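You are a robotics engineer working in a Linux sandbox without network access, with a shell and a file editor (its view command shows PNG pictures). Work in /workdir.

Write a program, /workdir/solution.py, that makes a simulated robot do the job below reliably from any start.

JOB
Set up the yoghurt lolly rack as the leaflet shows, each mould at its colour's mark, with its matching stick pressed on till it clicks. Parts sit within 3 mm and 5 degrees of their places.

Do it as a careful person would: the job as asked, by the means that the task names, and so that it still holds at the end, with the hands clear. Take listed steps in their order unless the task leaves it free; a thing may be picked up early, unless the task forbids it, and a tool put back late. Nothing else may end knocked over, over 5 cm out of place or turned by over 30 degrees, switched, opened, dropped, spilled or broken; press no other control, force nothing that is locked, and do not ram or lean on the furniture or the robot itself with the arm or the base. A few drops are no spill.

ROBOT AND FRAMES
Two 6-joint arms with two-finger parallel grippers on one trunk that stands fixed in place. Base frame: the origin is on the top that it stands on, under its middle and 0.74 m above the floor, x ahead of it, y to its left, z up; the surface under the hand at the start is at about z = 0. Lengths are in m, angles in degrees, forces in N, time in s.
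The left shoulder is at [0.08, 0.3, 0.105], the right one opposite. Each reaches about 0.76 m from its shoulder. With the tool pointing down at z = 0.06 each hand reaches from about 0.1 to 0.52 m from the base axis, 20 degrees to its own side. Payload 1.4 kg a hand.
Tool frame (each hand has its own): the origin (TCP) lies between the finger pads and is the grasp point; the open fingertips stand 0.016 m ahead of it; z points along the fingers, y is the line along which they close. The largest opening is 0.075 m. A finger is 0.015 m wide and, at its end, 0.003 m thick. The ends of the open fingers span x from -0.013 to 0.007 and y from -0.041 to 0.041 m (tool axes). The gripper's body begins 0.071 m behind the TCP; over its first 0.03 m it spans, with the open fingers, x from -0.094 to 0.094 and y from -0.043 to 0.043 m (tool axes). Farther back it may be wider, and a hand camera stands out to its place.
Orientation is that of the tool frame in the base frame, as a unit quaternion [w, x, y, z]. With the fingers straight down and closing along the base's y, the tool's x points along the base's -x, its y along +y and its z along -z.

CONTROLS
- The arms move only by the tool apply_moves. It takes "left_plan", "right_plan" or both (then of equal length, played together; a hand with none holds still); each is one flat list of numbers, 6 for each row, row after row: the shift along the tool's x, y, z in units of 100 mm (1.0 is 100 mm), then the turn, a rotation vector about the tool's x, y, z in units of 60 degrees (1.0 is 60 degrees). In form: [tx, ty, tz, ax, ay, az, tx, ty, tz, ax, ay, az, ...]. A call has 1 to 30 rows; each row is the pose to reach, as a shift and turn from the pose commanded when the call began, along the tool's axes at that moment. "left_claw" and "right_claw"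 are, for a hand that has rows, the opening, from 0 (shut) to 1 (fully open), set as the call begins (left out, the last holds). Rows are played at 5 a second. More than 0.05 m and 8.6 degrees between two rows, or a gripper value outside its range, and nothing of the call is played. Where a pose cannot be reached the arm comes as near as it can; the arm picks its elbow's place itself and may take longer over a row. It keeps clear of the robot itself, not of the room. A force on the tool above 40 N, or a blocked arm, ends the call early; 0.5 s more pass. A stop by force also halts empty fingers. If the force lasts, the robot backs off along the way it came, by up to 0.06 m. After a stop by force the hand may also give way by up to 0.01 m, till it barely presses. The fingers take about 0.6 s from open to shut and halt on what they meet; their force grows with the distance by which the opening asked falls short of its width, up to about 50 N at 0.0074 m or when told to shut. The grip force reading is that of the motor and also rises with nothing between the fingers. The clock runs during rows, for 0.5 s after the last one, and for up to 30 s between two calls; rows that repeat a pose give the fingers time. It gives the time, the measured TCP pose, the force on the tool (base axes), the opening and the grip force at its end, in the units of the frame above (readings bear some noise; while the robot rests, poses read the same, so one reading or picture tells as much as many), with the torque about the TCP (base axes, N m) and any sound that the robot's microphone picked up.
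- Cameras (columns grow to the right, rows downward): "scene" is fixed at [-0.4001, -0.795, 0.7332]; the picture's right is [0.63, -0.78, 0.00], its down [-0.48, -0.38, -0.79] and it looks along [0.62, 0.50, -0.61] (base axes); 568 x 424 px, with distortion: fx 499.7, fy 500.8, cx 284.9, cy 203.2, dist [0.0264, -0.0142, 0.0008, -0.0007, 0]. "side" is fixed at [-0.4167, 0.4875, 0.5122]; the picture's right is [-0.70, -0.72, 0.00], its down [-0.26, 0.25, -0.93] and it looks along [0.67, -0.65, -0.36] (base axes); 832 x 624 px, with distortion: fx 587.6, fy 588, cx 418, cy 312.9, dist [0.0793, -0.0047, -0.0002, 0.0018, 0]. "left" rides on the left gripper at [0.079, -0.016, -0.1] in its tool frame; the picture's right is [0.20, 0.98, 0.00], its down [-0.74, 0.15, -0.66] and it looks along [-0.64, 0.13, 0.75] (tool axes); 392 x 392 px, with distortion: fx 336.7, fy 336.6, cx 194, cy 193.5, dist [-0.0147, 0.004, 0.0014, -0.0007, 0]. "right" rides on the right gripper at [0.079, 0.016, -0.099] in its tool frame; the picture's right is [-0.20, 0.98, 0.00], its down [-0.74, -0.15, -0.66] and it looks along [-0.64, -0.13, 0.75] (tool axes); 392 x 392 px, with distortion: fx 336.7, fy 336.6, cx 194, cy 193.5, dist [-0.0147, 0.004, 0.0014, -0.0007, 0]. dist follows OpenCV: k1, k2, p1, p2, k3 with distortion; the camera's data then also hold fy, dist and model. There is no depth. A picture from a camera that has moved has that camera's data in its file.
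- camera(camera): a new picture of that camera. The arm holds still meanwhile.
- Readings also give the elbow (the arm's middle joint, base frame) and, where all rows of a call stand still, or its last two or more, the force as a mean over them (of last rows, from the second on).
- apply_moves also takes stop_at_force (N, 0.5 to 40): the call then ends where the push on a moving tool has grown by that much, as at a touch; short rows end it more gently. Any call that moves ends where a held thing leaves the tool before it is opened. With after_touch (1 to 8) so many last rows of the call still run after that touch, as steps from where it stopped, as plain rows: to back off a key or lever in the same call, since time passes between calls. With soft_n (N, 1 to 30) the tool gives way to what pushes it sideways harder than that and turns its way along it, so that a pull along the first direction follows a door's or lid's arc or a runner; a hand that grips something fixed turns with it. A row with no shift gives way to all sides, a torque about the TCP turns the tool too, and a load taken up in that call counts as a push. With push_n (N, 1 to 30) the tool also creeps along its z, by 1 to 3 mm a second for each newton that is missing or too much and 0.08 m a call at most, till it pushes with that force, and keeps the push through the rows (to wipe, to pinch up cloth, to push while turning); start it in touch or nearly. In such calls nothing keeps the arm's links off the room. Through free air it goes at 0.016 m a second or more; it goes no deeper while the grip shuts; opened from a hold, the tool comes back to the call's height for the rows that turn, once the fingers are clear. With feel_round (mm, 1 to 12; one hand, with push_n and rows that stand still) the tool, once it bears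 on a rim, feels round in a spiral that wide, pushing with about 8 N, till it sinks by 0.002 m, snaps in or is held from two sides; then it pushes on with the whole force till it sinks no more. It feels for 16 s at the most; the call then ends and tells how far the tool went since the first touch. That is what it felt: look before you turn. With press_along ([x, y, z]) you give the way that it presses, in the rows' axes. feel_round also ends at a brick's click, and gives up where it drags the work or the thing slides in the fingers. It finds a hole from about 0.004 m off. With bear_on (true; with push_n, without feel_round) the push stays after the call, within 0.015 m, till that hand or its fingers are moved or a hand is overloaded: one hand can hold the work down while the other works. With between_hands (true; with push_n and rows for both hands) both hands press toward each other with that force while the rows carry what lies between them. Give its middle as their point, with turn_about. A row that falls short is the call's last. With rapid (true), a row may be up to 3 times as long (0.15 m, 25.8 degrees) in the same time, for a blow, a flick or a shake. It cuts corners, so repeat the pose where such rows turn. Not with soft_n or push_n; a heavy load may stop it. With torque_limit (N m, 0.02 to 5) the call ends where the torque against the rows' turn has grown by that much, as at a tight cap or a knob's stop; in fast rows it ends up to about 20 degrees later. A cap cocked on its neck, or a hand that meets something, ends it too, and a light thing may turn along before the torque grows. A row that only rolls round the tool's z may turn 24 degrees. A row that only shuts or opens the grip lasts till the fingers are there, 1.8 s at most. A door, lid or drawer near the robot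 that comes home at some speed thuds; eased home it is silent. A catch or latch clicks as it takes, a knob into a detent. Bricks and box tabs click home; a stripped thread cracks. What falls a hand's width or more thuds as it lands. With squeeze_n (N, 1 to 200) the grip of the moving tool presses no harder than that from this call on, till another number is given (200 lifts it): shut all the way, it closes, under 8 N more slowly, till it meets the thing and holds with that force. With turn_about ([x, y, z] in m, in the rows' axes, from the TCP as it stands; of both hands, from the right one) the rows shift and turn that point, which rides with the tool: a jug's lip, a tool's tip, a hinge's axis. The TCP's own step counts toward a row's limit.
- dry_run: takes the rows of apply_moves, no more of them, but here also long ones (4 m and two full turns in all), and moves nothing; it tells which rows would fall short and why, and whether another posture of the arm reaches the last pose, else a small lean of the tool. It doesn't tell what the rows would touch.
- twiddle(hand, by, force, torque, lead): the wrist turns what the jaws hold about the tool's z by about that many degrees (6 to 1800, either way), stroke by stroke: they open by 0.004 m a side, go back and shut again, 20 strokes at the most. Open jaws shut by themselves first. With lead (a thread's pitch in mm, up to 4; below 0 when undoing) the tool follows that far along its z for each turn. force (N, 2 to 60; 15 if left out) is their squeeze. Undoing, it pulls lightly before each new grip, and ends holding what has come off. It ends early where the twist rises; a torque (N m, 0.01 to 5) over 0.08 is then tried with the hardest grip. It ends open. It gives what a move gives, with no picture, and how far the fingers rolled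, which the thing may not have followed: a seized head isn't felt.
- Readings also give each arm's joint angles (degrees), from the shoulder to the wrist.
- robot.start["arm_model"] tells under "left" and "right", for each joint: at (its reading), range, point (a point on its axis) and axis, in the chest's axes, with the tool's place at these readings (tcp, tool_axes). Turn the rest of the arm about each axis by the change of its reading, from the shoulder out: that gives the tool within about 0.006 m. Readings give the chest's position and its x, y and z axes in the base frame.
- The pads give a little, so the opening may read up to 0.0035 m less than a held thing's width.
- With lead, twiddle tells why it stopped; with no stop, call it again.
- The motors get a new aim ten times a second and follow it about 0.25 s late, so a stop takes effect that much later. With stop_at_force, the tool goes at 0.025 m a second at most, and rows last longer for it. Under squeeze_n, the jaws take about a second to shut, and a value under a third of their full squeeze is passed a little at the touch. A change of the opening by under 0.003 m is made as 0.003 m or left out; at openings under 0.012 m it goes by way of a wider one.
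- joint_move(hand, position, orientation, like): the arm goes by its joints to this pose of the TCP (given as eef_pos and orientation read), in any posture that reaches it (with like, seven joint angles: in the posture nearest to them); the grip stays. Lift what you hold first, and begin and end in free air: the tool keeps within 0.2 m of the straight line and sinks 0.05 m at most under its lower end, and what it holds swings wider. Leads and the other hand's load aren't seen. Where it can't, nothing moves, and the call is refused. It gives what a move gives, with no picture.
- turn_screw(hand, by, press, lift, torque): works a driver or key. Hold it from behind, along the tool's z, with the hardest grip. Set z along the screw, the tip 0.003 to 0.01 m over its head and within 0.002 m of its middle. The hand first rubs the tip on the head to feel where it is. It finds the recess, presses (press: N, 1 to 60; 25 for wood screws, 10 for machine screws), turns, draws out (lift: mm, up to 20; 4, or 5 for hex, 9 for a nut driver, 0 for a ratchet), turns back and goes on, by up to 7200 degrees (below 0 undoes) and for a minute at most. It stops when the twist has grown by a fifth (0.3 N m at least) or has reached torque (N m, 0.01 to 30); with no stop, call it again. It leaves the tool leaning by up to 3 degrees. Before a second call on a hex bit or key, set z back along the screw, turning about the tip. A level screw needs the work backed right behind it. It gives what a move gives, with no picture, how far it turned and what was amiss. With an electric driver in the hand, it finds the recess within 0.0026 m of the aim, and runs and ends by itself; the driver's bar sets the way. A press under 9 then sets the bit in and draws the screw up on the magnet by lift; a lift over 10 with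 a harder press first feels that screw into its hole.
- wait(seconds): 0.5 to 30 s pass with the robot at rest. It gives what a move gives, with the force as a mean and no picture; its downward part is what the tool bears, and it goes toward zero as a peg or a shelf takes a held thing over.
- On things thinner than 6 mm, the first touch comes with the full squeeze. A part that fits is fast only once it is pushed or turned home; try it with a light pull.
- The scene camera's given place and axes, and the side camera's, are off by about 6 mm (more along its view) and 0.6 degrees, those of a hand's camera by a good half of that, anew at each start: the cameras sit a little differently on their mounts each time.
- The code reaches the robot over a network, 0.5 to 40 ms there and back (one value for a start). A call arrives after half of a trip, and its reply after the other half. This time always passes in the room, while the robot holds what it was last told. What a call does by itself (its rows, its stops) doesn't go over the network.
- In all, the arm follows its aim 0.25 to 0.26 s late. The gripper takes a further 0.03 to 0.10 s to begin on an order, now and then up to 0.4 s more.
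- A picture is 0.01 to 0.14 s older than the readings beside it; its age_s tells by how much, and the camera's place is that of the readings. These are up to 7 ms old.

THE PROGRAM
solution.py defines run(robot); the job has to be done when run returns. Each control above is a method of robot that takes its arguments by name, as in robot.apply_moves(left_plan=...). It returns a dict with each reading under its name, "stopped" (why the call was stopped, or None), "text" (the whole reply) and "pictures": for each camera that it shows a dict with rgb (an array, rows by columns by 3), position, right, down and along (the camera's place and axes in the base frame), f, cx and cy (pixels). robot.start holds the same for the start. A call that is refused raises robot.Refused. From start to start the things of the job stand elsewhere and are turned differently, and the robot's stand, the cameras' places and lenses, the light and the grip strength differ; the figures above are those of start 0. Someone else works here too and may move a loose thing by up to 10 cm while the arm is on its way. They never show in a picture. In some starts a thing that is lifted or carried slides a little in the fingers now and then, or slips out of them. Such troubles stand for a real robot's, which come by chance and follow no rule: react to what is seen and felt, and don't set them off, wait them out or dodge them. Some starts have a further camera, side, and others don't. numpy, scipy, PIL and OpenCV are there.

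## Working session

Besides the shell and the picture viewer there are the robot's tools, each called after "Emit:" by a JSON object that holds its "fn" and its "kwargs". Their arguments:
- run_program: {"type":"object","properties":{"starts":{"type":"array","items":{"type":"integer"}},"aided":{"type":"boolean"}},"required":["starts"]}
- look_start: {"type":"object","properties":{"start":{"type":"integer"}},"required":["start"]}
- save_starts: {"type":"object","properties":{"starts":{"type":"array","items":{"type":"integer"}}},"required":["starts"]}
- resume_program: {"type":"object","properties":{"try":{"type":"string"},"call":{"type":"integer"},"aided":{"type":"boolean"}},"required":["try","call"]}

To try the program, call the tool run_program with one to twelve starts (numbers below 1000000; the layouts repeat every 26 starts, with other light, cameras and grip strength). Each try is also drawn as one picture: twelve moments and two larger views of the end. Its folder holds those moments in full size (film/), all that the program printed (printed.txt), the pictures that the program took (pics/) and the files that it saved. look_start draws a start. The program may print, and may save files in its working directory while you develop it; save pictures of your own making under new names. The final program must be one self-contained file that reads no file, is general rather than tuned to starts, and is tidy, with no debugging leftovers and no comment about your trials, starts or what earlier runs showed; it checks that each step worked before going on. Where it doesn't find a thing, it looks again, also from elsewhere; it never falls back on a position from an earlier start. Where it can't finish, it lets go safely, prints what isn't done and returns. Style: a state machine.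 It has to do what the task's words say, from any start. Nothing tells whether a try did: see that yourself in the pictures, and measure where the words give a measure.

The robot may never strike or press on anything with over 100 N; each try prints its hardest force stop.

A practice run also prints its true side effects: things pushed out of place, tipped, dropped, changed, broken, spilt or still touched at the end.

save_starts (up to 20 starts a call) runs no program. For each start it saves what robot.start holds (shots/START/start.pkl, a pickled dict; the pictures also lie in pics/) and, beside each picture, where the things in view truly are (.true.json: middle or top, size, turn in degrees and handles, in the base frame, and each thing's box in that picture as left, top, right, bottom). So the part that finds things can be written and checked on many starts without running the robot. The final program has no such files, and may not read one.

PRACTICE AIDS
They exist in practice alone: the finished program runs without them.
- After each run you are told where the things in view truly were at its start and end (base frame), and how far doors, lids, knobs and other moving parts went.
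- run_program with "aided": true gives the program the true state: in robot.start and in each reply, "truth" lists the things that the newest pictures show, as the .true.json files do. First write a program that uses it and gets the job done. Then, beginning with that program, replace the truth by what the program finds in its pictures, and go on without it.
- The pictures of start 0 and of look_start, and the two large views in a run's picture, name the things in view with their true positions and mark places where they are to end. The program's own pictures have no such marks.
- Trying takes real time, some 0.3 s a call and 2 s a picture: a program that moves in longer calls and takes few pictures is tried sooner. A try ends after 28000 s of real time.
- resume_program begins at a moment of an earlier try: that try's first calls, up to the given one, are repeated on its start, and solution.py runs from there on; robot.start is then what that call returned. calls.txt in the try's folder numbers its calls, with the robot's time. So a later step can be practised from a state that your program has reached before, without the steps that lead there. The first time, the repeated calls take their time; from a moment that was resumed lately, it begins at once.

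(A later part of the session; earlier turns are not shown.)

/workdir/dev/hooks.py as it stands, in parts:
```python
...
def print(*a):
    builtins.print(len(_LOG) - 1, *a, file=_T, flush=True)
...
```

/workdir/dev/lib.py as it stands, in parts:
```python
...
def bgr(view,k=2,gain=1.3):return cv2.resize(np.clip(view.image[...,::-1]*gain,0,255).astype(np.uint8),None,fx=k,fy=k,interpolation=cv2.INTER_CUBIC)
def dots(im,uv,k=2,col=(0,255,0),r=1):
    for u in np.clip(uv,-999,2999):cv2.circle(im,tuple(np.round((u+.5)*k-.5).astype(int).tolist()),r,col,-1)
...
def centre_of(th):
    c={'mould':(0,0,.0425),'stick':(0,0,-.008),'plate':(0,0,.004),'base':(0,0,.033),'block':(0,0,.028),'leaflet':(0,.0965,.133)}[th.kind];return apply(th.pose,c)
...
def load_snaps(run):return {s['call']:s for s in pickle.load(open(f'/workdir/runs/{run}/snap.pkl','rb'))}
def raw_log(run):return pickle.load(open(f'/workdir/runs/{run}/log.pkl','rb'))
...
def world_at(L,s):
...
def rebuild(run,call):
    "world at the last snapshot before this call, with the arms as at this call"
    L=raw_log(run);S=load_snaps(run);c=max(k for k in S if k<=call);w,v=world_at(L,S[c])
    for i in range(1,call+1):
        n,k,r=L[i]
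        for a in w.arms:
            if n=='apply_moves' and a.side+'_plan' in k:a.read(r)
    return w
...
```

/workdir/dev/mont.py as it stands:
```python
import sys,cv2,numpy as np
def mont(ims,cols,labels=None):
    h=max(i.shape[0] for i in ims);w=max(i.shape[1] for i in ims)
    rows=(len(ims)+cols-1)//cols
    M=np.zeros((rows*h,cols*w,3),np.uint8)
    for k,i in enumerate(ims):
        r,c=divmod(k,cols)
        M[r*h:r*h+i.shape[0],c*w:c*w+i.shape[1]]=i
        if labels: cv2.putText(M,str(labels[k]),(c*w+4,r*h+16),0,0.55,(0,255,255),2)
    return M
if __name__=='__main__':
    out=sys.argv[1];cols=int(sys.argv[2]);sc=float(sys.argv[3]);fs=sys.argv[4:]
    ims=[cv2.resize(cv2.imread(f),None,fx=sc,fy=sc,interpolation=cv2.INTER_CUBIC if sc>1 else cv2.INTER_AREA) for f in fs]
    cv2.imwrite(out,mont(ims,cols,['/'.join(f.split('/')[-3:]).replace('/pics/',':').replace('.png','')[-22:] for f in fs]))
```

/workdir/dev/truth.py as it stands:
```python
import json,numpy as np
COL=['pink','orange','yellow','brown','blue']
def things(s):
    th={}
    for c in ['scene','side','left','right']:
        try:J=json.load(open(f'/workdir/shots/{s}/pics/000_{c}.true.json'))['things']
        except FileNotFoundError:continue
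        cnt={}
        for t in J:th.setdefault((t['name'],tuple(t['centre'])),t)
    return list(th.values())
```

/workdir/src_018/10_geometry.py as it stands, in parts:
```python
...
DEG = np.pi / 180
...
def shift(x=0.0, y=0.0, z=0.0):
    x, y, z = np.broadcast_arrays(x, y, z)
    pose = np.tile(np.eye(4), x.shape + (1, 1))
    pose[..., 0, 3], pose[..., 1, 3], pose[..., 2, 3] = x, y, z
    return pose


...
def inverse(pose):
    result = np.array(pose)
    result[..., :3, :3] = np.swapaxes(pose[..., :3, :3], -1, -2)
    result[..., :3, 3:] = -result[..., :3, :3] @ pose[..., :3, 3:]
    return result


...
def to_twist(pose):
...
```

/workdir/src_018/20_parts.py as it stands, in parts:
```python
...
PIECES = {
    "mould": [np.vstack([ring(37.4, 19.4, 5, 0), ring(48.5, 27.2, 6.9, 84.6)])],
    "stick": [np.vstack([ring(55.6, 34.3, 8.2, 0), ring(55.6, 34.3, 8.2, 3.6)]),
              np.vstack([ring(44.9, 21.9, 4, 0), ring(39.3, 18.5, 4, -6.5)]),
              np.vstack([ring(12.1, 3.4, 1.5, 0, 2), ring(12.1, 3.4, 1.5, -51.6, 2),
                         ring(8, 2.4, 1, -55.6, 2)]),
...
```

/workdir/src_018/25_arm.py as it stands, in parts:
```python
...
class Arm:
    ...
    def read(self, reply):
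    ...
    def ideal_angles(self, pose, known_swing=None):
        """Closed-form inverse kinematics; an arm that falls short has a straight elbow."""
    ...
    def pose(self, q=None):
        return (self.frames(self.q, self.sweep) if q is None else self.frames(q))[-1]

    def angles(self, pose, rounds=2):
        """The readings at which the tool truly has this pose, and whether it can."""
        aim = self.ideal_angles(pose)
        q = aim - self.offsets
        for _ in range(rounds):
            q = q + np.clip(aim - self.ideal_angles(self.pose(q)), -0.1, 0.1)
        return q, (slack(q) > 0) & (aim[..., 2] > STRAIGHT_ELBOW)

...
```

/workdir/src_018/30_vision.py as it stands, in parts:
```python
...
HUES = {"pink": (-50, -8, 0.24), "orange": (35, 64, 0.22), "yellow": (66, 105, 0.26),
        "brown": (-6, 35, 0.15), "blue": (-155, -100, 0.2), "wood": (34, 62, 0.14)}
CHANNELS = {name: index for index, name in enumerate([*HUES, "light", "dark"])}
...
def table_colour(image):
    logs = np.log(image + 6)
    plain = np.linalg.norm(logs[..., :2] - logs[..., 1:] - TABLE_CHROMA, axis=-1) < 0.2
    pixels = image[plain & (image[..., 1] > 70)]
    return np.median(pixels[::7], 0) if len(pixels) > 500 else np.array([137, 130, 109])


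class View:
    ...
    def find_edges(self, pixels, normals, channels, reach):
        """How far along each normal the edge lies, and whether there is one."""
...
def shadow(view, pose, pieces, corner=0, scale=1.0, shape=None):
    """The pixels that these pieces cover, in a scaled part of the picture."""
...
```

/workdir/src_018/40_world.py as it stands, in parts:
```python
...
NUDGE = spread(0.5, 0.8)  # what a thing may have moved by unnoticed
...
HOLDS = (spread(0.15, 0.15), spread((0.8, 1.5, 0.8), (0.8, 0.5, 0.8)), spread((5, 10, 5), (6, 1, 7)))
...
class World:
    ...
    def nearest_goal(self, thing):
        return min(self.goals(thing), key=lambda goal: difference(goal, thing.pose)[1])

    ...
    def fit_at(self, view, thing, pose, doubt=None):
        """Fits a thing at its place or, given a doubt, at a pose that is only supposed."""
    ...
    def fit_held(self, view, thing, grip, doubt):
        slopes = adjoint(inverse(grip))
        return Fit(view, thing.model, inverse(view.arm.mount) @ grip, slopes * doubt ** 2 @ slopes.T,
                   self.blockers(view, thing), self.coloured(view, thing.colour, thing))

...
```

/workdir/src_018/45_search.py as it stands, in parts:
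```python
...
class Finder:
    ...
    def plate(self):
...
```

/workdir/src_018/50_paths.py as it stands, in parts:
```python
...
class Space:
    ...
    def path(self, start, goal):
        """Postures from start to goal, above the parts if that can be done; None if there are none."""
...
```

View /workdir/tmp/a.png

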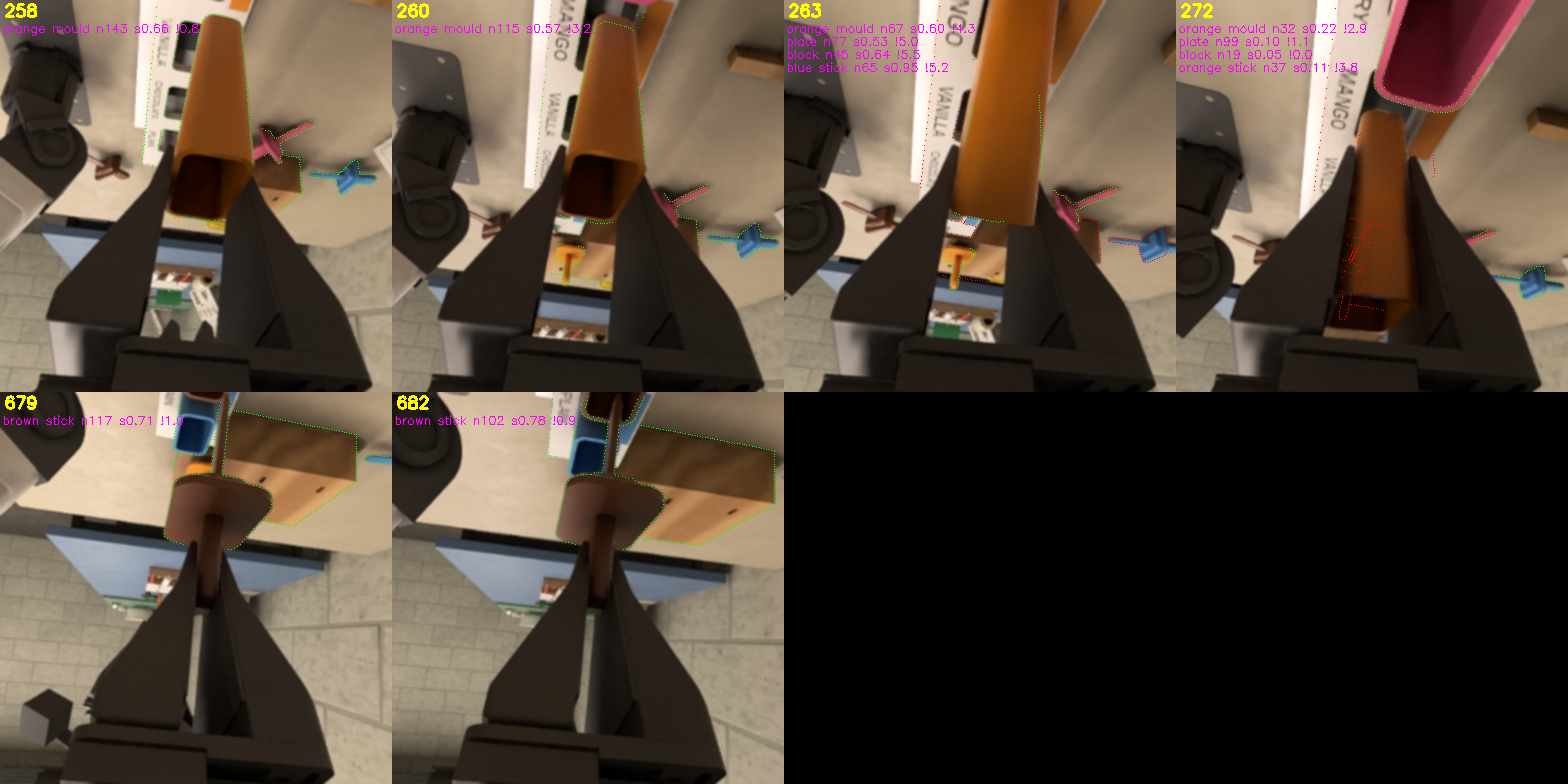

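```bash
cd /workdir && cat src/30_vision.py
```

```text
# --------------------------------------------------------------------------
# Pictures, and the fitting of a part's edges to one of them.
# --------------------------------------------------------------------------

# Hue from, hue to (degrees) and least saturation, with the table's colour as white.
HUES = {"pink": (-50, -8, 0.24), "orange": (35, 64, 0.22), "yellow": (66, 105, 0.26),
        "brown": (-6, 35, 0.15), "blue": (-155, -100, 0.2), "wood": (34, 62, 0.14)}
CHANNELS = {name: index for index, name in enumerate([*HUES, "light", "dark"])}
TABLE_CHROMA = (0.05, 0.17)
GRIPPER_ROW = 0.83  # the share of a picture's rows that the gripper's body leaves free


def table_colour(image):
    logs = np.log(image + 6)
    plain = np.linalg.norm(logs[..., :2] - logs[..., 1:] - TABLE_CHROMA, axis=-1) < 0.2
    pixels = image[plain & (image[..., 1] > 70)]
    return np.median(pixels[::7], 0) if len(pixels) > 500 else np.array([137, 130, 109])


class View:
    """A picture of a hand's camera, with the state of the arm that took it."""

    def __init__(self, picture, arm, arm_boxes):
        self.arm, self.gap, self.sweep = arm, arm.gap, arm.sweep
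        self.arm_boxes = arm_boxes  # what may hide things: the other arm, and its own upper arm
        self.q = arm.ideal_angles(camera_pose(picture) @ inverse(arm.given_mount), arm.q[0])
        self.loads = arm.loads(self.q)
        self.focal = np.array([picture["f"], picture.get("fy", picture["f"])])
        self.centre = np.array([picture["cx"], picture["cy"]])
        self.size = np.array(picture["rgb"].shape[1::-1])
        matrix = np.r_[np.c_[np.diag(self.focal), self.centre], [(0, 0, 1)]]
        maps = cv2.initUndistortRectifyMap(matrix, np.array(picture.get("dist", np.zeros(5)), float),
                                           None, matrix, tuple(map(int, self.size)), cv2.CV_32FC1)
        image = cv2.remap(picture["rgb"].astype(np.float32), *maps, cv2.INTER_CUBIC,
                          borderMode=cv2.BORDER_REPLICATE)
        self.image = cv2.GaussianBlur(np.maximum(image, 0), (0, 0), 0.6)
        self.sightings, self.weight = [], 1.0
        self.refresh()
        self.features = self.measure_features()

    def refresh(self):
        self.pose, self.jacobian = self.arm.camera_jacobian(self.q, self.sweep, self.loads)

    def forget_picture(self):
        self.image = self.features = self.brighter_than_wood = None

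    def measure_features(self):
        """For each channel, how much each pixel belongs to it."""
        image = cv2.GaussianBlur(self.image, (0, 0), 0.5)
        image /= table_colour(image)
        red, green = np.moveaxis(image[..., :2] - image[..., 1:], -1, 0)
        hue, saturation = np.arctan2(green, red) / DEG, np.hypot(red, green) / (image.max(-1) + 0.1)
        maps = [ramp(hue, low - 4, low + 4) * ramp(hue, high + 4, high - 4)
                * ramp(saturation, 0.75 * least, 1.2 * least) for low, high, least in HUES.values()]
        self.brighter_than_wood = np.maximum(ramp(saturation, 0.3, 0.45), ramp(np.hypot(red, green), 0.3, 0.42))
        light = 4 * np.log(self.image.mean(-1) + 10)
        return np.array(maps + [light, -light], np.float32)

    def discount_wood(self, mask):
        """Where wood may show, it takes a stronger colour to count as orange."""
        orange, where = self.features[CHANNELS["orange"]], cv2.dilate(mask, np.ones((9, 9), np.uint8)) > 0
        orange[where] = np.minimum(orange, self.brighter_than_wood)[where]

    def cover_gripper(self):
        covered = np.zeros(self.size[::-1], np.uint8)
        for piece in finger_pieces(self.gap):
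            fill(covered, self.project(apply(inverse(self.arm.mount), piece)))
        self.covered = cv2.dilate(covered, np.ones((7, 7), np.uint8)) > 0
        self.covered[int(GRIPPER_ROW * self.size[1]):] = True

    def project(self, points):
        return points[..., :2] / np.maximum(points[..., 2:], 0.01) * self.focal + self.centre

    def on_level(self, pixel, height):
        """The point at this height above the table that shows at this pixel."""
        ray = self.pose[:3, :3] @ np.r_[(pixel - self.centre) / self.focal, 1]
        return self.pose[:3, 3] + ray * (height - self.pose[2, 3]) / min(ray[2], -0.05)

    def inside(self, pixels):
        return ((pixels > 3) & (pixels < self.size - 4)).all(-1)

    def index(self, pixels):
        pixels = np.clip(pixels + 0.5, 0, self.size - 1).astype(int)
        return pixels[..., 1], pixels[..., 0]

    def shows(self, pixels):
        return self.inside(pixels) & ~self.covered[self.index(pixels)]

    def evidence(self, pixels, normals, channels):
        """How well the picture has an edge at each pixel, from -1 to 1."""
        inner = self.features[(channels, *self.index(pixels - 2 * normals))]
        outer = self.features[(channels, *self.index(pixels + 2 * normals))]
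        return np.clip(inner - outer, -1, 1)

    def find_edges(self, pixels, normals, channels, reach):
        """How far along each normal the edge lies, and whether there is one."""
        steps = np.arange(-reach - 2.5, reach + 2.6, 0.5)
        lines = (pixels[:, None] + steps[:, None] * normals[:, None]).astype(np.float32)
        rows = lines + np.c_[0 * channels, channels * self.size[1]].astype(np.float32)[:, None]
        profile = cv2.remap(self.features.reshape(-1, self.size[0]), rows, None, cv2.INTER_LINEAR)
        sums, middle = np.cumsum(profile, 1), np.arange(5, len(steps) - 5)
        drop = (sums[:, middle - 1] - sums[:, middle - 5] - sums[:, middle + 4] + sums[:, middle]) / 4
        best = (np.sqrt(np.maximum(drop, 0)) * np.exp(-0.4 * (steps[middle] / reach) ** 2)).argmax(1)
        each = np.arange(len(pixels))
        colours = cv2.remap(self.image, lines, None, cv2.INTER_CUBIC)
        slope = np.linalg.norm(np.gradient(colours, axis=1), axis=2)
        around = slope[each[:, None], middle[best, None] + np.arange(-4, 5)]
        peaks = around[:, 1:-1] * (around[:, 1:-1] >= np.maximum(around[:, :-2], around[:, 2:]))
        peak, sharp = peaks.argmax(1), peaks.any(1)
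        before, top, after = (around[each, peak + k] for k in range(3))
        fraction = np.clip((before - after) / np.minimum(before - 2 * top + after, -1e-6), -1, 1)
        found = (drop[each, best] > 0.3) & (around.max(1) > 1.2)
        return steps[middle[best]] + sharp * (0.5 * (peak - 3) + 0.25 * fraction), found


def fill(mask, pixels):
    hull = cv2.convexHull(np.round(np.clip(pixels, -2000, 2000) * 16).astype(np.int32))
    cv2.fillConvexPoly(mask, hull, 1, shift=4)


def shadow(view, pose, pieces, corner=0, scale=1.0, shape=None):
    """The pixels that these pieces cover, in a scaled part of the picture."""
    mask = np.zeros(view.size[::-1] if shape is None else shape, np.uint8)
    for piece in pieces:
        seen = apply(inverse(view.pose) @ pose, piece)
        if seen[:, 2].max() > 0.03 and seen[:, 2].min() > 0:
            fill(mask, (view.project(seen) - corner + 0.5) * scale - 0.5)
    return mask


class Outline:
    """The outer edge of some convex pieces that stand out in one channel."""

    def __init__(self, pieces, channel):
        self.pieces, self.channel = pieces, CHANNELS[channel]
        self.corners = np.vstack(pieces)

    def trace(self, view, pose):
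        """Points of the edge in the part's axes, with normals in the picture and channels."""
        hulls = []
        for piece in self.pieces:
            seen = apply(pose, piece)
            pixels = view.project(seen)
            order = cv2.convexHull(pixels.astype(np.float32), returnPoints=False).ravel()
            sides = np.roll(pixels[order], -1, 0) - pixels[order]
            hulls.append((piece[order], seen[order, 2], pixels[order], sides, unit(sides[:, ::-1] * [1, -1])))
        ends = [np.r_[0, np.cumsum(np.linalg.norm(hull[3], axis=1))] for hull in hulls]
        spacing = max(2.5, sum(end[-1] for end in ends) / 300)
        points, normals = [], []
        for hull, end in zip(hulls, ends):
            corners, depths, pixels, sides, outward = hull
            along = np.arange(spacing / 2, end[-1], spacing)
            side = np.searchsorted(end, along) - 1
            share, following = (along - end[side]) / np.diff(end)[side], (side + 1) % len(corners)
            beside = pixels[side] + share[:, None] * sides[side] + 1.5 * outward[side]
            free = np.ones(len(side), bool)
            for other in hulls:
                if other is not hull:
                    free &= (beside @ other[4].T - (other[2] * other[4]).sum(1)).max(1) > 0.5
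            share = share * depths[side] / (share * depths[side] + (1 - share) * depths[following])
            points.append((corners[side] + share[:, None] * (corners[following] - corners[side]))[free])
            normals.append(outward[side][free])
        points = np.vstack(points)
        return points, np.vstack(normals), np.full(len(points), self.channel)


class Drawing:
    """Level edges of a part. An edge above a wall moves to its foot where the wall shows."""

    def __init__(self, edges):
        edges = np.vstack(edges)
        self.corners, self.outward = edges[:, :3], edges[:, 3:6]
        self.walls, self.channels = edges[:, 6], edges[:, 7].astype(int)

    def trace(self, view, pose):
        eye = inverse(pose)[:3, 3]
        points = self.corners.copy()
        points[:, 2] -= self.walls * (((eye - points) * self.outward).sum(1) > 0)
        pixels = view.project(apply(pose, points))
        along = view.project(apply(pose, points + 1e-4 * self.outward[:, [1, 0, 2]] * [1, -1, 0])) - pixels
        return points, unit(along[:, ::-1] * [1, -1]), self.channels


class MouldOutline(Outline):
    """A mould's outline and, from above, the inner edge of its rim."""

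    def __init__(self, colour):
        super().__init__(PIECES["mould"], colour)
        self.rim = Drawing([edge_loop(43.6, 22.4, 4.9, (0, 0, 84.6), "light", True, spacing=2.5)])

    def trace(self, view, pose):
        edges = [super().trace(view, pose)]
        if unit(inverse(pose)[:3, 3] - (0, 0, MOULD_HEIGHT))[Z] > 0.65:
            edges.append(self.rim.trace(view, pose))
        return [np.concatenate(parts) for parts in zip(*edges)]


def edge_loop(length, width, radius, centre, channel, hole=False, wall=0.0, spacing=4.0):
    """Rows of a Drawing round a rectangle; the channel is strong on the side of the material."""
    corners = ring(length, width, radius, 0, 5) / MM
    sides = np.roll(corners, -1, 0) - corners
    ends = np.r_[0, np.cumsum(np.linalg.norm(sides, axis=1))]
    along = np.arange(spacing / 2, ends[-1], spacing)
    side = np.searchsorted(ends, along) - 1
    direction = unit(sides[side])
    points = (corners[side] + (along - ends[side])[:, None] * direction + centre) * MM
    outward = direction[:, [1, 0, 2]] * [1, -1, 0] * (-1 if hole else 1)
    return np.c_[points, outward, np.full((len(side), 2), (wall * MM, CHANNELS[channel]))]


def plate_drawing():
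    rim = edge_loop(374, 57.8, 0, (0, 0, 8), "light", spacing=6)
    edges = [rim[(rim[:, 4] < 0.5) | (np.abs(rim[:, 0]) > 160 * MM)]]
    edges += [edge_loop(9.1, 9.1, 4.55, (x, 0, 8), "light", True, spacing=3) for x in (-174, 174)]
    for index, colour in enumerate(COLOURS):
        x = (index - 2) * PITCH / MM
        mark = edge_loop(52, 11.8, 0, (x, 21.65, 8), colour, spacing=3)
        edges += [edge_loop(45.8, 25.7, 5, (x, 0, 8), "light", True), mark[mark[:, 4] < 0.5]]
    return Drawing(edges)


def base_drawing():
    top, wall = 14, 14 - POCKET_FLOOR / MM
    return Drawing([edge_loop(320, 40, 0, (0, 0, top), "dark", wall=wall, spacing=6)] + [
        edge_loop(41, 22.2, 5, (k * PITCH / MM, 0, top), "dark", True, wall) for k in range(-2, 3)])


def model_of(kind, colour):
    if colour:
        return MouldOutline(colour) if kind == "mould" else Outline(PIECES[kind], colour)
    if kind == "block":
        return Outline([np.vstack([ring(150, 190, 0, z, 1) for z in (0, 56)])], "wood")
    if kind == "leaflet":
        return Outline([apply(SHEET, ring(420, 297, 0, 0, 1))], "light")
    return {"plate": plate_drawing, "base": base_drawing, "rest": lambda: None}[kind]()


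def pixel_motion(view, pose, points):
    """How the pixels of these points move with a twist of the part (points x 2 x 6)."""
    seen = apply(pose, points)
    depth = np.maximum(seen[:, 2, None, None], 0.01)
    slopes = (pose[:2, :3] - seen[:, :2, None] / depth * pose[2, :3]) * view.focal[:, None] / depth
    return np.concatenate([cross(points[:, None], slopes), slopes], -1)


class Fit:
    """A model's pose in a camera's axes, fitted from a guess with this covariance.

    `count` of its edge points should show (`showing` is their share of all), and
    `share` of those do; `root` weighs a twist away from the fitted pose. No edge is
    expected behind the `blockers`, nor against the pixels that are `alike` in colour.
    """

    def __init__(self, view, model, guess, covariance, blockers=None, alike=None):
        self.view, self.model, self.blockers, self.alike = view, model, blockers, alike
        self.guess, self.pose, self.covariance = guess, guess, covariance
        self.count, self.share, self.showing, self.surprise = 0, 0.0, 0.0, 0.0
        if self.trace():
            reach = self.search()
            for reach in [r for r in (9, 6) if r <= reach] + [4, 3, 2, 2]:
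                if not self.step(reach):
                    break

    def trace(self):
        view, corners = self.view, apply(self.pose, self.model.corners)
        pixels = view.project(corners[corners[:, 2] > 0.03])
        if not len(pixels) or (pixels.max(0) < 0).any() or (pixels.min(0) > view.size).any():
            return False
        points, normals, channels = self.model.trace(view, self.pose)
        pixels = view.project(apply(self.pose, points))
        shown = view.inside(pixels) & (apply(self.pose, points)[:, 2] > 0.03)
        if self.blockers is not None:
            shown &= view.shows(pixels + 2 * normals) & view.shows(pixels - 2 * normals)
            shown &= ~self.blockers.hide(view.pose[:3, 3], apply(view.pose @ self.pose, points))
            shown &= self.alike[view.index(pixels + 3 * normals)] == 0
        else:
            shown &= pixels[:, 1] < 0.75 * view.size[1]
        self.count, self.showing, self.share = shown.sum(), shown.sum() / max(len(shown), 1), 0.0
        self.pixels, self.normals, self.channels = pixels[shown], normals[shown], channels[shown]
        self.motion = pixel_motion(view, self.pose, points[shown])
        return self.count >= 16

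    def search(self):
        """Slides the edges over the picture; returns how far off they may still be."""
        every = slice(None, None, max(1, self.count // 70))
        pixels, normals, channels = self.pixels[every], self.normals[every], self.channels[every]
        motion, mean = self.motion[every], self.motion.mean(0)
        doubt = mean @ self.covariance @ mean.T + np.eye(2)
        gain = self.covariance @ mean.T @ np.linalg.inv(doubt)
        twists = np.random.default_rng(0).normal(size=(14, 6)) @ np.linalg.cholesky(self.covariance).T
        twists -= twists @ (gain @ mean).T
        warp = np.sqrt(np.mean(np.einsum("nij,kj,ni->kn", motion, twists, normals) ** 2))
        radius = min(3 * np.sqrt(np.linalg.eigvalsh(doubt)[1]), 56)
        if radius > 5:
            steps = np.arange(-radius, radius + 1, max(2, radius / 18))
            slides = np.stack(np.meshgrid(steps, steps), -1).reshape(-1, 2)
            penalty = 0.01 * (slides @ np.linalg.inv(doubt) * slides).sum(1)
            best = -np.inf
            for twist in [np.zeros(6), *twists][:15 if warp > 2.5 else 1]:
                slid = pixels + motion @ twist + slides[:, None]
                found = self.view.evidence(slid, normals, channels) * self.view.inside(slid)
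                scores = found.mean(1) - penalty
                if scores.max() > best:
                    best = scores.max()
                    self.pose = self.guess @ from_twist(twist + gain @ slides[scores.argmax()])
        return 3 * warp + 3

    def step(self, reach):
        if not self.trace():
            return False
        offsets, found = self.view.find_edges(self.pixels, self.normals, self.channels, reach)
        slopes = np.einsum("nij,ni->nj", self.motion, self.normals)
        moved, prior = to_twist(inverse(self.guess) @ self.pose), np.linalg.inv(self.covariance)
        noise = 0.17 * reach * np.sqrt(max(1, found.sum() / 25))
        twist = np.zeros(6)
        for _ in range(3):
            weights = found / noise / np.sqrt(1 + ((offsets - slopes @ twist) / (reach / 3)) ** 2)
            rows = slopes * weights[:, None]
            twist = np.linalg.solve(rows.T @ rows + prior, rows.T @ (offsets * weights) - prior @ moved)
        left = offsets - slopes @ twist
        self.pose = self.pose @ from_twist(twist)
        self.share = np.mean(found & (np.abs(left) < 1.0))
        self.surprise = np.sqrt((moved + twist) @ prior @ (moved + twist))
        self.root = np.linalg.qr(np.c_[rows, -left * weights], mode="r")[:6]
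        return True

    def good(self, share=0.55):
        return self.share >= share and self.surprise < 5

    def absent(self):
        return self.count >= 30 and self.showing > 0.4 and self.share < 0.3

    def room_pose(self):
        return self.view.pose @ self.pose
```

```bash
cd /workdir && python - <<'E'
exec(open('/workdir/dev/lib.py').read())
run='018_start10';L=raw_log(run);S=load_snaps(run)
for c in (255,258,260,263,272):
    s=S[c];d=s['things']['orange mould'];w,v=world_at(L,s);th=w.moulds[1]
    ce=centre_of(th);t=min([t for t in L[c][2]['truth'] if t['name']=='lolly mould'],key=lambda t:np.linalg.norm(ce-t['centre']))
    pl=[t for t in L[c][2]['truth'] if t['name']=='slotted plate']
    print(c,ce.round(4),'tilt %.1f'%np.degrees(np.arccos(th.pose[2,2])),th.pose[:3,2].round(3),t['centre'],t['tilt'],t['yaw'],'plate',w.plate.pose[:3,3].round(4),pl and pl[0]['centre'],(to_twist(inverse(S[255]['things']['orange mould']['grip'])@d['grip'])*U).round(1))
    for dbt in HOLDS:
        f=w.fit_held(v,th,S[255]['things']['orange mould']['grip'],dbt);print('    ',f.count,round(f.share,2),round(f.surprise,1),(to_twist(inverse(S[255]['things']['orange mould']['grip'])@v.arm.mount@f.pose)*U).round(1))
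E
```

```text
255 [0.473 0.163 0.191] tilt 7.6 [-0.126  0.04   0.991] [0.474, 0.175, 0.192] 8 178.0 plate [ 0.182 -0.189  0.05 ] [0.196, -0.187, 0.054] [ 0.  0.  0.  0. -0.  0.]
     145 0.99 0.1 [-0.  0.  0. -0. -0. -0.]
     146 0.99 0.3 [-0.   0.1 -0.  -0.  -0.  -0.1]
     144 0.98 0.2 [-0.1  0.5 -0.1 -0.  -0.  -0.2]
258 [ 0.187 -0.129  0.155] tilt 7.5 [-0.033  0.126  0.991] [0.199, -0.125, 0.156] 8 91.0 plate [ 0.182 -0.189  0.05 ] [0.196, -0.187, 0.054] [ 0.   0.   0.1  0.  -0.  -0. ]
     144 0.63 0.8 [ 0.   0.   0.1  0.  -0.  -0. ]
     139 0.68 1.8 [ 0.8 -1.4  0.6  2.1  1.1 -0.7]
     139 0.75 0.5 [ 0.5 -0.9  0.5  2.6  1.2 -1.1]
260 [ 0.186 -0.128  0.109] tilt 3.0 [-0.015  0.051  0.999] [0.198, -0.122, 0.109] 0 90.0 plate [ 0.182 -0.189  0.05 ] [0.196, -0.187, 0.054] [ 1.1 -2.8 -1.4  4.   1.2  0.5]
     121 0.43 2.3 [ 0.3 -0.1  0.1  0.3  0.4  0.1]
     115 0.57 3.0 [ 1.1 -2.7 -1.4  4.   1.2  0.5]
     115 0.57 0.8 [ 1.4 -4.2  2.3  4.   1.9  1.3]
263 [ 0.189 -0.152  0.074] tilt 3.3 [-0.027  0.051  0.998] [0.197, -0.131, 0.088] 29 90.0 plate [ 0.182 -0.189  0.05 ] [0.196, -0.185, 0.054] [ 2.2  0.9 -1.3 -2.3  4.3  0.8]
     67 0.57 6.8 [ 0.5 -0.   0.1 -0.1  1.6  0.1]
     70 0.64 4.3 [ 1.1  2.4 -0.3 -4.2  3.2  1.4]
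     108 0.9 5.0 [ -0.2  33.3   3.1 -43.3  -0.3  21.5]
272 [ 0.184 -0.123  0.057] tilt 0.4 [0.001 0.007 1.   ] [0.196, -0.136, 0.101] 6 92.0 plate [ 0.182 -0.189  0.05 ] [0.195, -0.185, 0.054] [ 2.2  0.9 -1.3 -2.3  4.3  0.8]
     28 0.0 0.0 [ 0.  0.  0.  0.  0. -0.]
     28 0.0 0.0 [-0. -0. -0.  0.  0. -0.]
     28 0.04 0.2 [-0.1 -1.   0.   1.8 -0.1  1.1]
```

```bash
cd /workdir && cat dev/snap.py; cat > dev/hue.py <<'E'
exec(open('/workdir/dev/lib.py').read())
import collections
H=collections.defaultdict(list)
for d in sorted(glob.glob('/workdir/runs/01[68]_start*')):
    run=os.path.basename(d);L=raw_log(run);S=load_snaps(run)
    for c,s in list(S.items())[::3]:
        fs=[f for f in s['fits'] if ' ' in f['name'] and f['good'] and f['count']>60]
        if not fs:continue
        w,v=world_at(L,s)
        image=cv2.GaussianBlur(v.image,(0,0),.5);image/=table_colour(image)
        red,green=np.moveaxis(image[...,:2]-image[...,1:],-1,0);hue=np.arctan2(green,red)/DEG;sat=np.hypot(red,green)/(image.max(-1)+.1)
        for f in fs:
            th=[t for t in w.things if t.name==f['name']][0]
            m=shadow(v,th.pose,PIECES[th.kind])&~v.covered
            for o in w.things:
                if o is not th and (o.place or o.holder) and o.kind in PIECES:m&=1-shadow(v,o.pose,PIECES[o.kind])
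            if th.fitted or th.holder and th.pose[2,3]<.1:continue
            m=cv2.erode(m.astype(np.uint8),np.ones((5,5),np.uint8))>0
            if m.sum()>150:H[th.colour].append((*np.percentile(hue[m],[10,50,90]),*np.percentile(sat[m],[10,50]),f['share'],bool(th.holder),run,c))
pickle.dump(dict(H),open('/workdir/tmp/hue.pkl','wb'))
for k,v in H.items():
    A=np.array([x[:7] for x in v],float);print(k,len(A),HUES[k])
    for j,n in enumerate(('h10','h50','h90','s10','s50','share')):print('   ',n,np.percentile(A[:,j],[1,5,25,50,75,95,99]).round(2))
E
python dev/hue.py
```

```text
_SNAP = []; _FITS = []
_follow = World.follow
def _f(w, view, thing, fit):
    old = thing.pose; r = _follow(w, view, thing, fit)
    if r: print('followed', thing.name, (to_twist(inverse(old) @ thing.pose) / spread(1, 1)).round(1), round(fit.share, 2), round(thing.fit.share, 2))
    return r
World.follow = _f
_accept = Finder.accept
def _a(s, guesses):
    old = {t: t.place for t in s.world.things}; r = _accept(s, guesses)
    for t in s.world.things:
        if t.place is not old[t]: print('found', t.name, t.pose[:3, 3].round(3), 'up %.2f' % t.pose[2, 2], old[t] and 'moved %.0f' % (1000 * difference(t.pose, old[t].pose)[0]))
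    return r
Finder.accept = _a
def _note(name):
    f = getattr(World, name)
    def g(w, view, thing):
        fit = f(w, view, thing)
        if fit.count >= 16: _FITS.append(dict(name=thing.name, count=fit.count, share=fit.share, showing=fit.showing, surprise=fit.surprise, good=thing.shown_in(view), pixels=fit.pixels.astype(np.float16), pose=fit.pose, view=id(view)))
        return fit
    setattr(World, name, g)
_note('sight'); _note('sight_held')
_update = World.update
def _u(w, view):
    _FITS.clear(); _update(w, view)
    _SNAP.append(dict(call=_now(), side=view.arm.side, gap=view.gap, errors=[a.errors for a in w.arms], q=[a.q for a in w.arms], camera=view.pose, fits=list(_FITS),
        things={t.name: dict(pose=t.pose, held=bool(t.holder), lost=t.lost, fitted=t.fitted, grip=t.grip) for t in w.things if t.place or t.holder}))
World.update = _u
pink 101 (-50, -8, 0.24)
    h10 [-119.16  -49.58  -28.4   -26.51  -24.43  -21.19  -19.63]
    h50 [-33.95 -28.59 -26.17 -23.62 -20.19 -15.14 -14.57]
    h90 [-25.77 -25.24 -22.68 -18.74 -12.21  -7.29  37.9 ]
    s10 [0.02 0.24 0.42 0.48 0.52 0.56 0.57]
    s50 [0.43 0.45 0.52 0.54 0.56 0.6  0.61]
    share [0.74 0.82 0.91 0.96 0.98 1.   1.  ]
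brown 166 (-6, 35, 0.15)
    h10 [-115.26  -32.25    7.65   15.97   20.61   23.83   25.36]
    h50 [ 6.49 13.4  21.77 23.76 25.44 27.97 29.19]
    h90 [20.65 23.33 27.03 28.43 30.18 33.67 39.31]
    s10 [0.06 0.09 0.15 0.22 0.28 0.32 0.33]
    s50 [0.17 0.2  0.26 0.3  0.34 0.37 0.39]
    share [0.57 0.66 0.8  0.91 0.97 1.   1.  ]
orange 129 (35, 64, 0.22)
    h10 [-75.8   16.41  35.7   40.49  44.62  48.72  49.95]
    h50 [27.35 36.75 43.62 47.09 49.29 52.21 52.79]
    h90 [41.18 43.86 48.89 50.63 52.69 57.36 59.16]
    s10 [0.11 0.23 0.34 0.45 0.5  0.53 0.55]
    s50 [0.33 0.41 0.47 0.53 0.55 0.59 0.61]
    share [0.57 0.69 0.87 0.93 0.98 1.   1.  ]
blue 166 (-155, -100, 0.2)
    h10 [-133.5  -131.11 -127.39 -126.19 -125.31 -124.46 -124.22]
    h50 [-130.66 -128.1  -125.22 -124.49 -123.76 -122.03 -119.49]
    h90 [-127.41 -125.63 -123.25 -121.94 -119.48 -108.46   33.31]
    s10 [0.07 0.14 0.33 0.38 0.41 0.44 0.45]
    s50 [0.32 0.35 0.41 0.44 0.45 0.47 0.5 ]
    share [0.68 0.84 0.92 0.96 0.99 1.   1.  ]
yellow 117 (66, 105, 0.26)
    h10 [-118.68   62.43   76.16   79.72   81.9    84.05   85.61]
    h50 [75.8  76.37 81.21 83.24 84.43 87.47 89.15]
    h90 [78.   79.51 84.29 85.5  87.22 91.04 93.8 ]
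    s10 [0.09 0.23 0.38 0.44 0.49 0.52 0.54]
    s50 [0.36 0.42 0.49 0.52 0.54 0.58 0.6 ]
    share [0.7  0.8  0.9  0.94 0.98 1.   1.  ]
```

```bash
cd /workdir && cat > dev/hue2.py <<'E'
exec(open('/workdir/dev/lib.py').read())
import collections
H=collections.defaultdict(list);rng=np.random.default_rng(0)
for d in sorted(glob.glob('/workdir/runs/01[68]_start*')):
    run=os.path.basename(d);L=raw_log(run);S=load_snaps(run)
    for c,s in list(S.items())[::2]:
        fs=[f for f in s['fits'] if (f['name'][:2] in('or','br') or f['name']=='block') and f['good'] and f['count']>40]
        if not fs:continue
        w,v=world_at(L,s)
        image=cv2.GaussianBlur(v.image,(0,0),.5);image/=table_colour(image)
        red,green=np.moveaxis(image[...,:2]-image[...,1:],-1,0);hue=np.arctan2(green,red)/DEG;sat=np.hypot(red,green)/(image.max(-1)+.1)
        allm=np.zeros(v.covered.shape,np.uint8)
        for f in fs:
            th=[t for t in w.things if t.name==f['name']][0]
            m=shadow(v,th.pose,PIECES.get(th.kind) or th.model.pieces)&~v.covered
            for o in w.things:
                if o is not th and (o.place or o.holder) and o.kind in PIECES:m&=1-shadow(v,o.pose,PIECES[o.kind])
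            if th.fitted or th.holder and th.pose[2,3]<.1:continue
            m=cv2.erode(m.astype(np.uint8),np.ones((5,5),np.uint8))>0
            if m.sum()>150:
                k=rng.choice(m.sum(),150);H[th.colour or 'wood'].append(np.c_[hue[m][k],sat[m][k],image.max(-1)[m][k]])
pickle.dump(dict(H),open('/workdir/tmp/hue.pkl','wb'))
ims=[]
for ax,top in((1,.7),(2,1.6)):
    im=np.zeros((280,400,3))
    for j,k in enumerate(('wood','brown','orange')):
        A=np.vstack(H[k]);h=np.histogram2d(A[:,ax],A[:,0],(140,200),((0,top),(-20,80)))[0];im[...,j]=cv2.resize(np.log1p(h)/np.log1p(h.max()),(400,280),interpolation=0)
    im=(im*255).astype(np.uint8)
    for x in range(0,400,40):im[:,x]=80
    for y in range(0,280,40):im[y]=80
    ims.append(cv2.resize(im,None,fx=1.6,fy=1.6))
cv2.imwrite('/workdir/tmp/a.png',np.hstack(ims))
E
python dev/hue2.py
```

```text
(no output)
```

View /workdir/tmp/a.png

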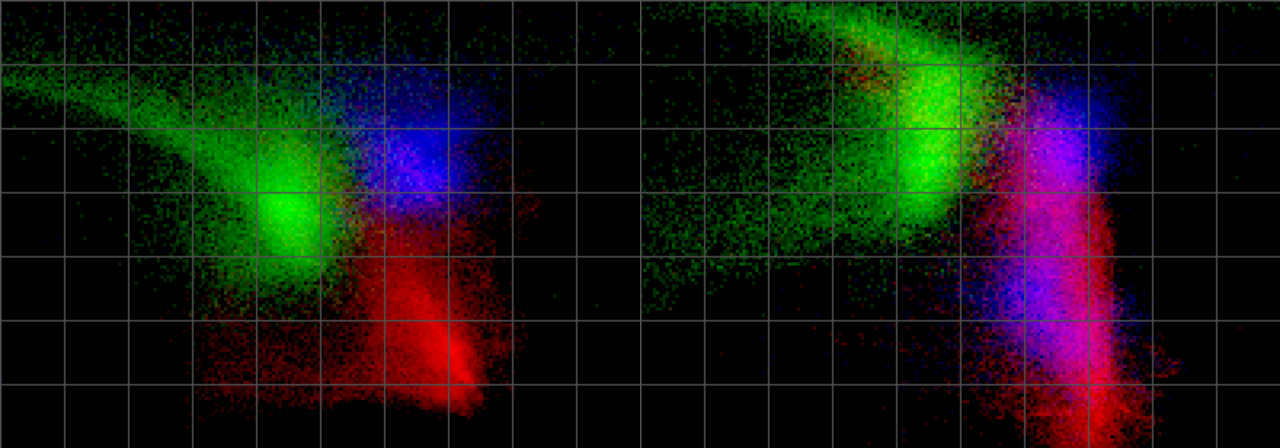

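```bash
cd /workdir && cat > dev/feat.py <<'E'
exec(open('/workdir/dev/lib.py').read())
run,name=sys.argv[1:3];L=raw_log(run);S=load_snaps(run);ims=[]
for c in map(int,sys.argv[3:]):
    w,v=world_at(L,S[c]);th=[t for t in w.things if t.name==name][0];print(table_colour(v.image))
    f=w.fit_held(v,th,th.grip,HOLDS[0]) if th.holder else w.fit_at(v,th,th.pose,NUDGE)
    o,found=v.find_edges(f.pixels,f.normals,f.channels,2);ok=found&(np.abs(o)<1)
    for im in (bgr(v,1.5),cv2.cvtColor(cv2.resize((v.features[CHANNELS[th.colour]]*255).astype(np.uint8),None,fx=1.5,fy=1.5),cv2.COLOR_GRAY2BGR)):
        dots(im,f.pixels[ok],1.5);dots(im,f.pixels[~found],1.5,(0,0,255));dots(im,f.pixels[found&~ok],1.5,(255,0,255));ims.append(im[:450,100:500])
cv2.imwrite('/workdir/tmp/a.png',np.hstack(ims))
E
python dev/feat.py 018_start10 "orange mould" 258 260
```

```text
[143.932 127.61  105.86 ]
[133.776 117.164  96.464]
```

View /workdir/tmp/a.png

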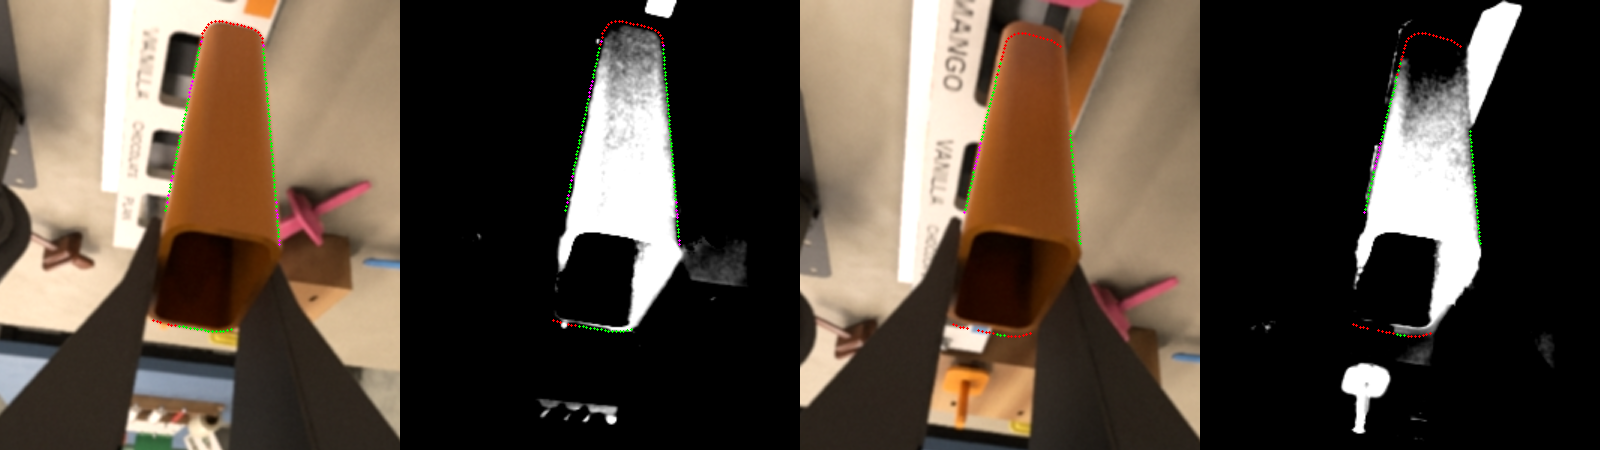

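```bash
cd /workdir && python - <<'E'
exec(open('/workdir/dev/lib.py').read())
w=rebuild('018_start10',682);a=w.arms[0];th=w.sticks[3];print(a.offsets/DEG)
g=w.nearest_goal(th);tool=shift(z=.061)@g@inverse(th.grip);here=a.pose();print(to_twist(inverse(here)@tool)*U)
for h in (.061,.05,.03,0):
  tool=shift(z=h)@g@inverse(th.grip)
  print(h,'aim',a.ideal_angles(tool)/DEG)
  for r in (1,3,6):
    q,ok=a.angles(tool,r);print('   ',r,q/DEG,ok,(to_twist(inverse(a.pose(q))@tool)*U).round(1))
E
```

```text
[-2.392 -0.217 -1.209 -0.137 -1.449 -1.793]
[ 0.361 -0.007 -0.586 -0.693  1.759 -0.332]
0.061 aim [-76.354  48.544  28.657  64.193   8.572  13.033]
    1 [-73.449  49.588  25.916  65.605  11.174  14.861] True [ 0.   0.  -0.  -0.5  0.2  0.3]
    3 [-73.442  50.189  24.741  66.194  11.182  14.843] True [-0.  0.  0. -0.  0.  0.]
    6 [-73.442  50.239  24.639  66.246  11.182  14.843] True [-0.  0.  0. -0.  0.  0.]
0.05 aim [-76.354  45.567  36.864  58.962   8.572  13.033]
    1 [-73.462  46.116  35.104  59.868  11.177  14.831] True [ 0.   0.  -0.  -0.2  0.1  0.2]
    3 [-73.457  46.327  34.718  60.05   11.185  14.81 ] True [-0.  0.  0. -0.  0.  0.]
    6 [-73.457  46.329  34.714  60.052  11.185  14.81 ] True [-0.  0.  0. -0.  0.  0.]
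0.03 aim [-76.354  42.731  46.648  52.013   8.572  13.033]
    1 [-73.482  42.965  45.491  52.61   11.178  14.786] True [ 0.  -0.  -0.  -0.2  0.1  0.2]
    3 [-73.478  43.069  45.317  52.679  11.186  14.763] True [-0. -0.  0. -0.  0.  0.]
    6 [-73.478  43.069  45.317  52.679  11.186  14.763] True [-0. -0.  0. -0.  0.  0.]
0 aim [-76.354  40.848  56.798  43.746   8.572  13.033]
    1 [-73.51   40.88   56.007  44.161  11.177  14.725] True [ 0.  -0.  -0.  -0.2  0.1  0.2]
    3 [-73.506  40.947  55.903  44.191  11.184  14.701] True [-0. -0.  0. -0.  0. -0.]
    6 [-73.506  40.947  55.903  44.191  11.184  14.701] True [-0. -0.  0. -0.  0.  0.]
```

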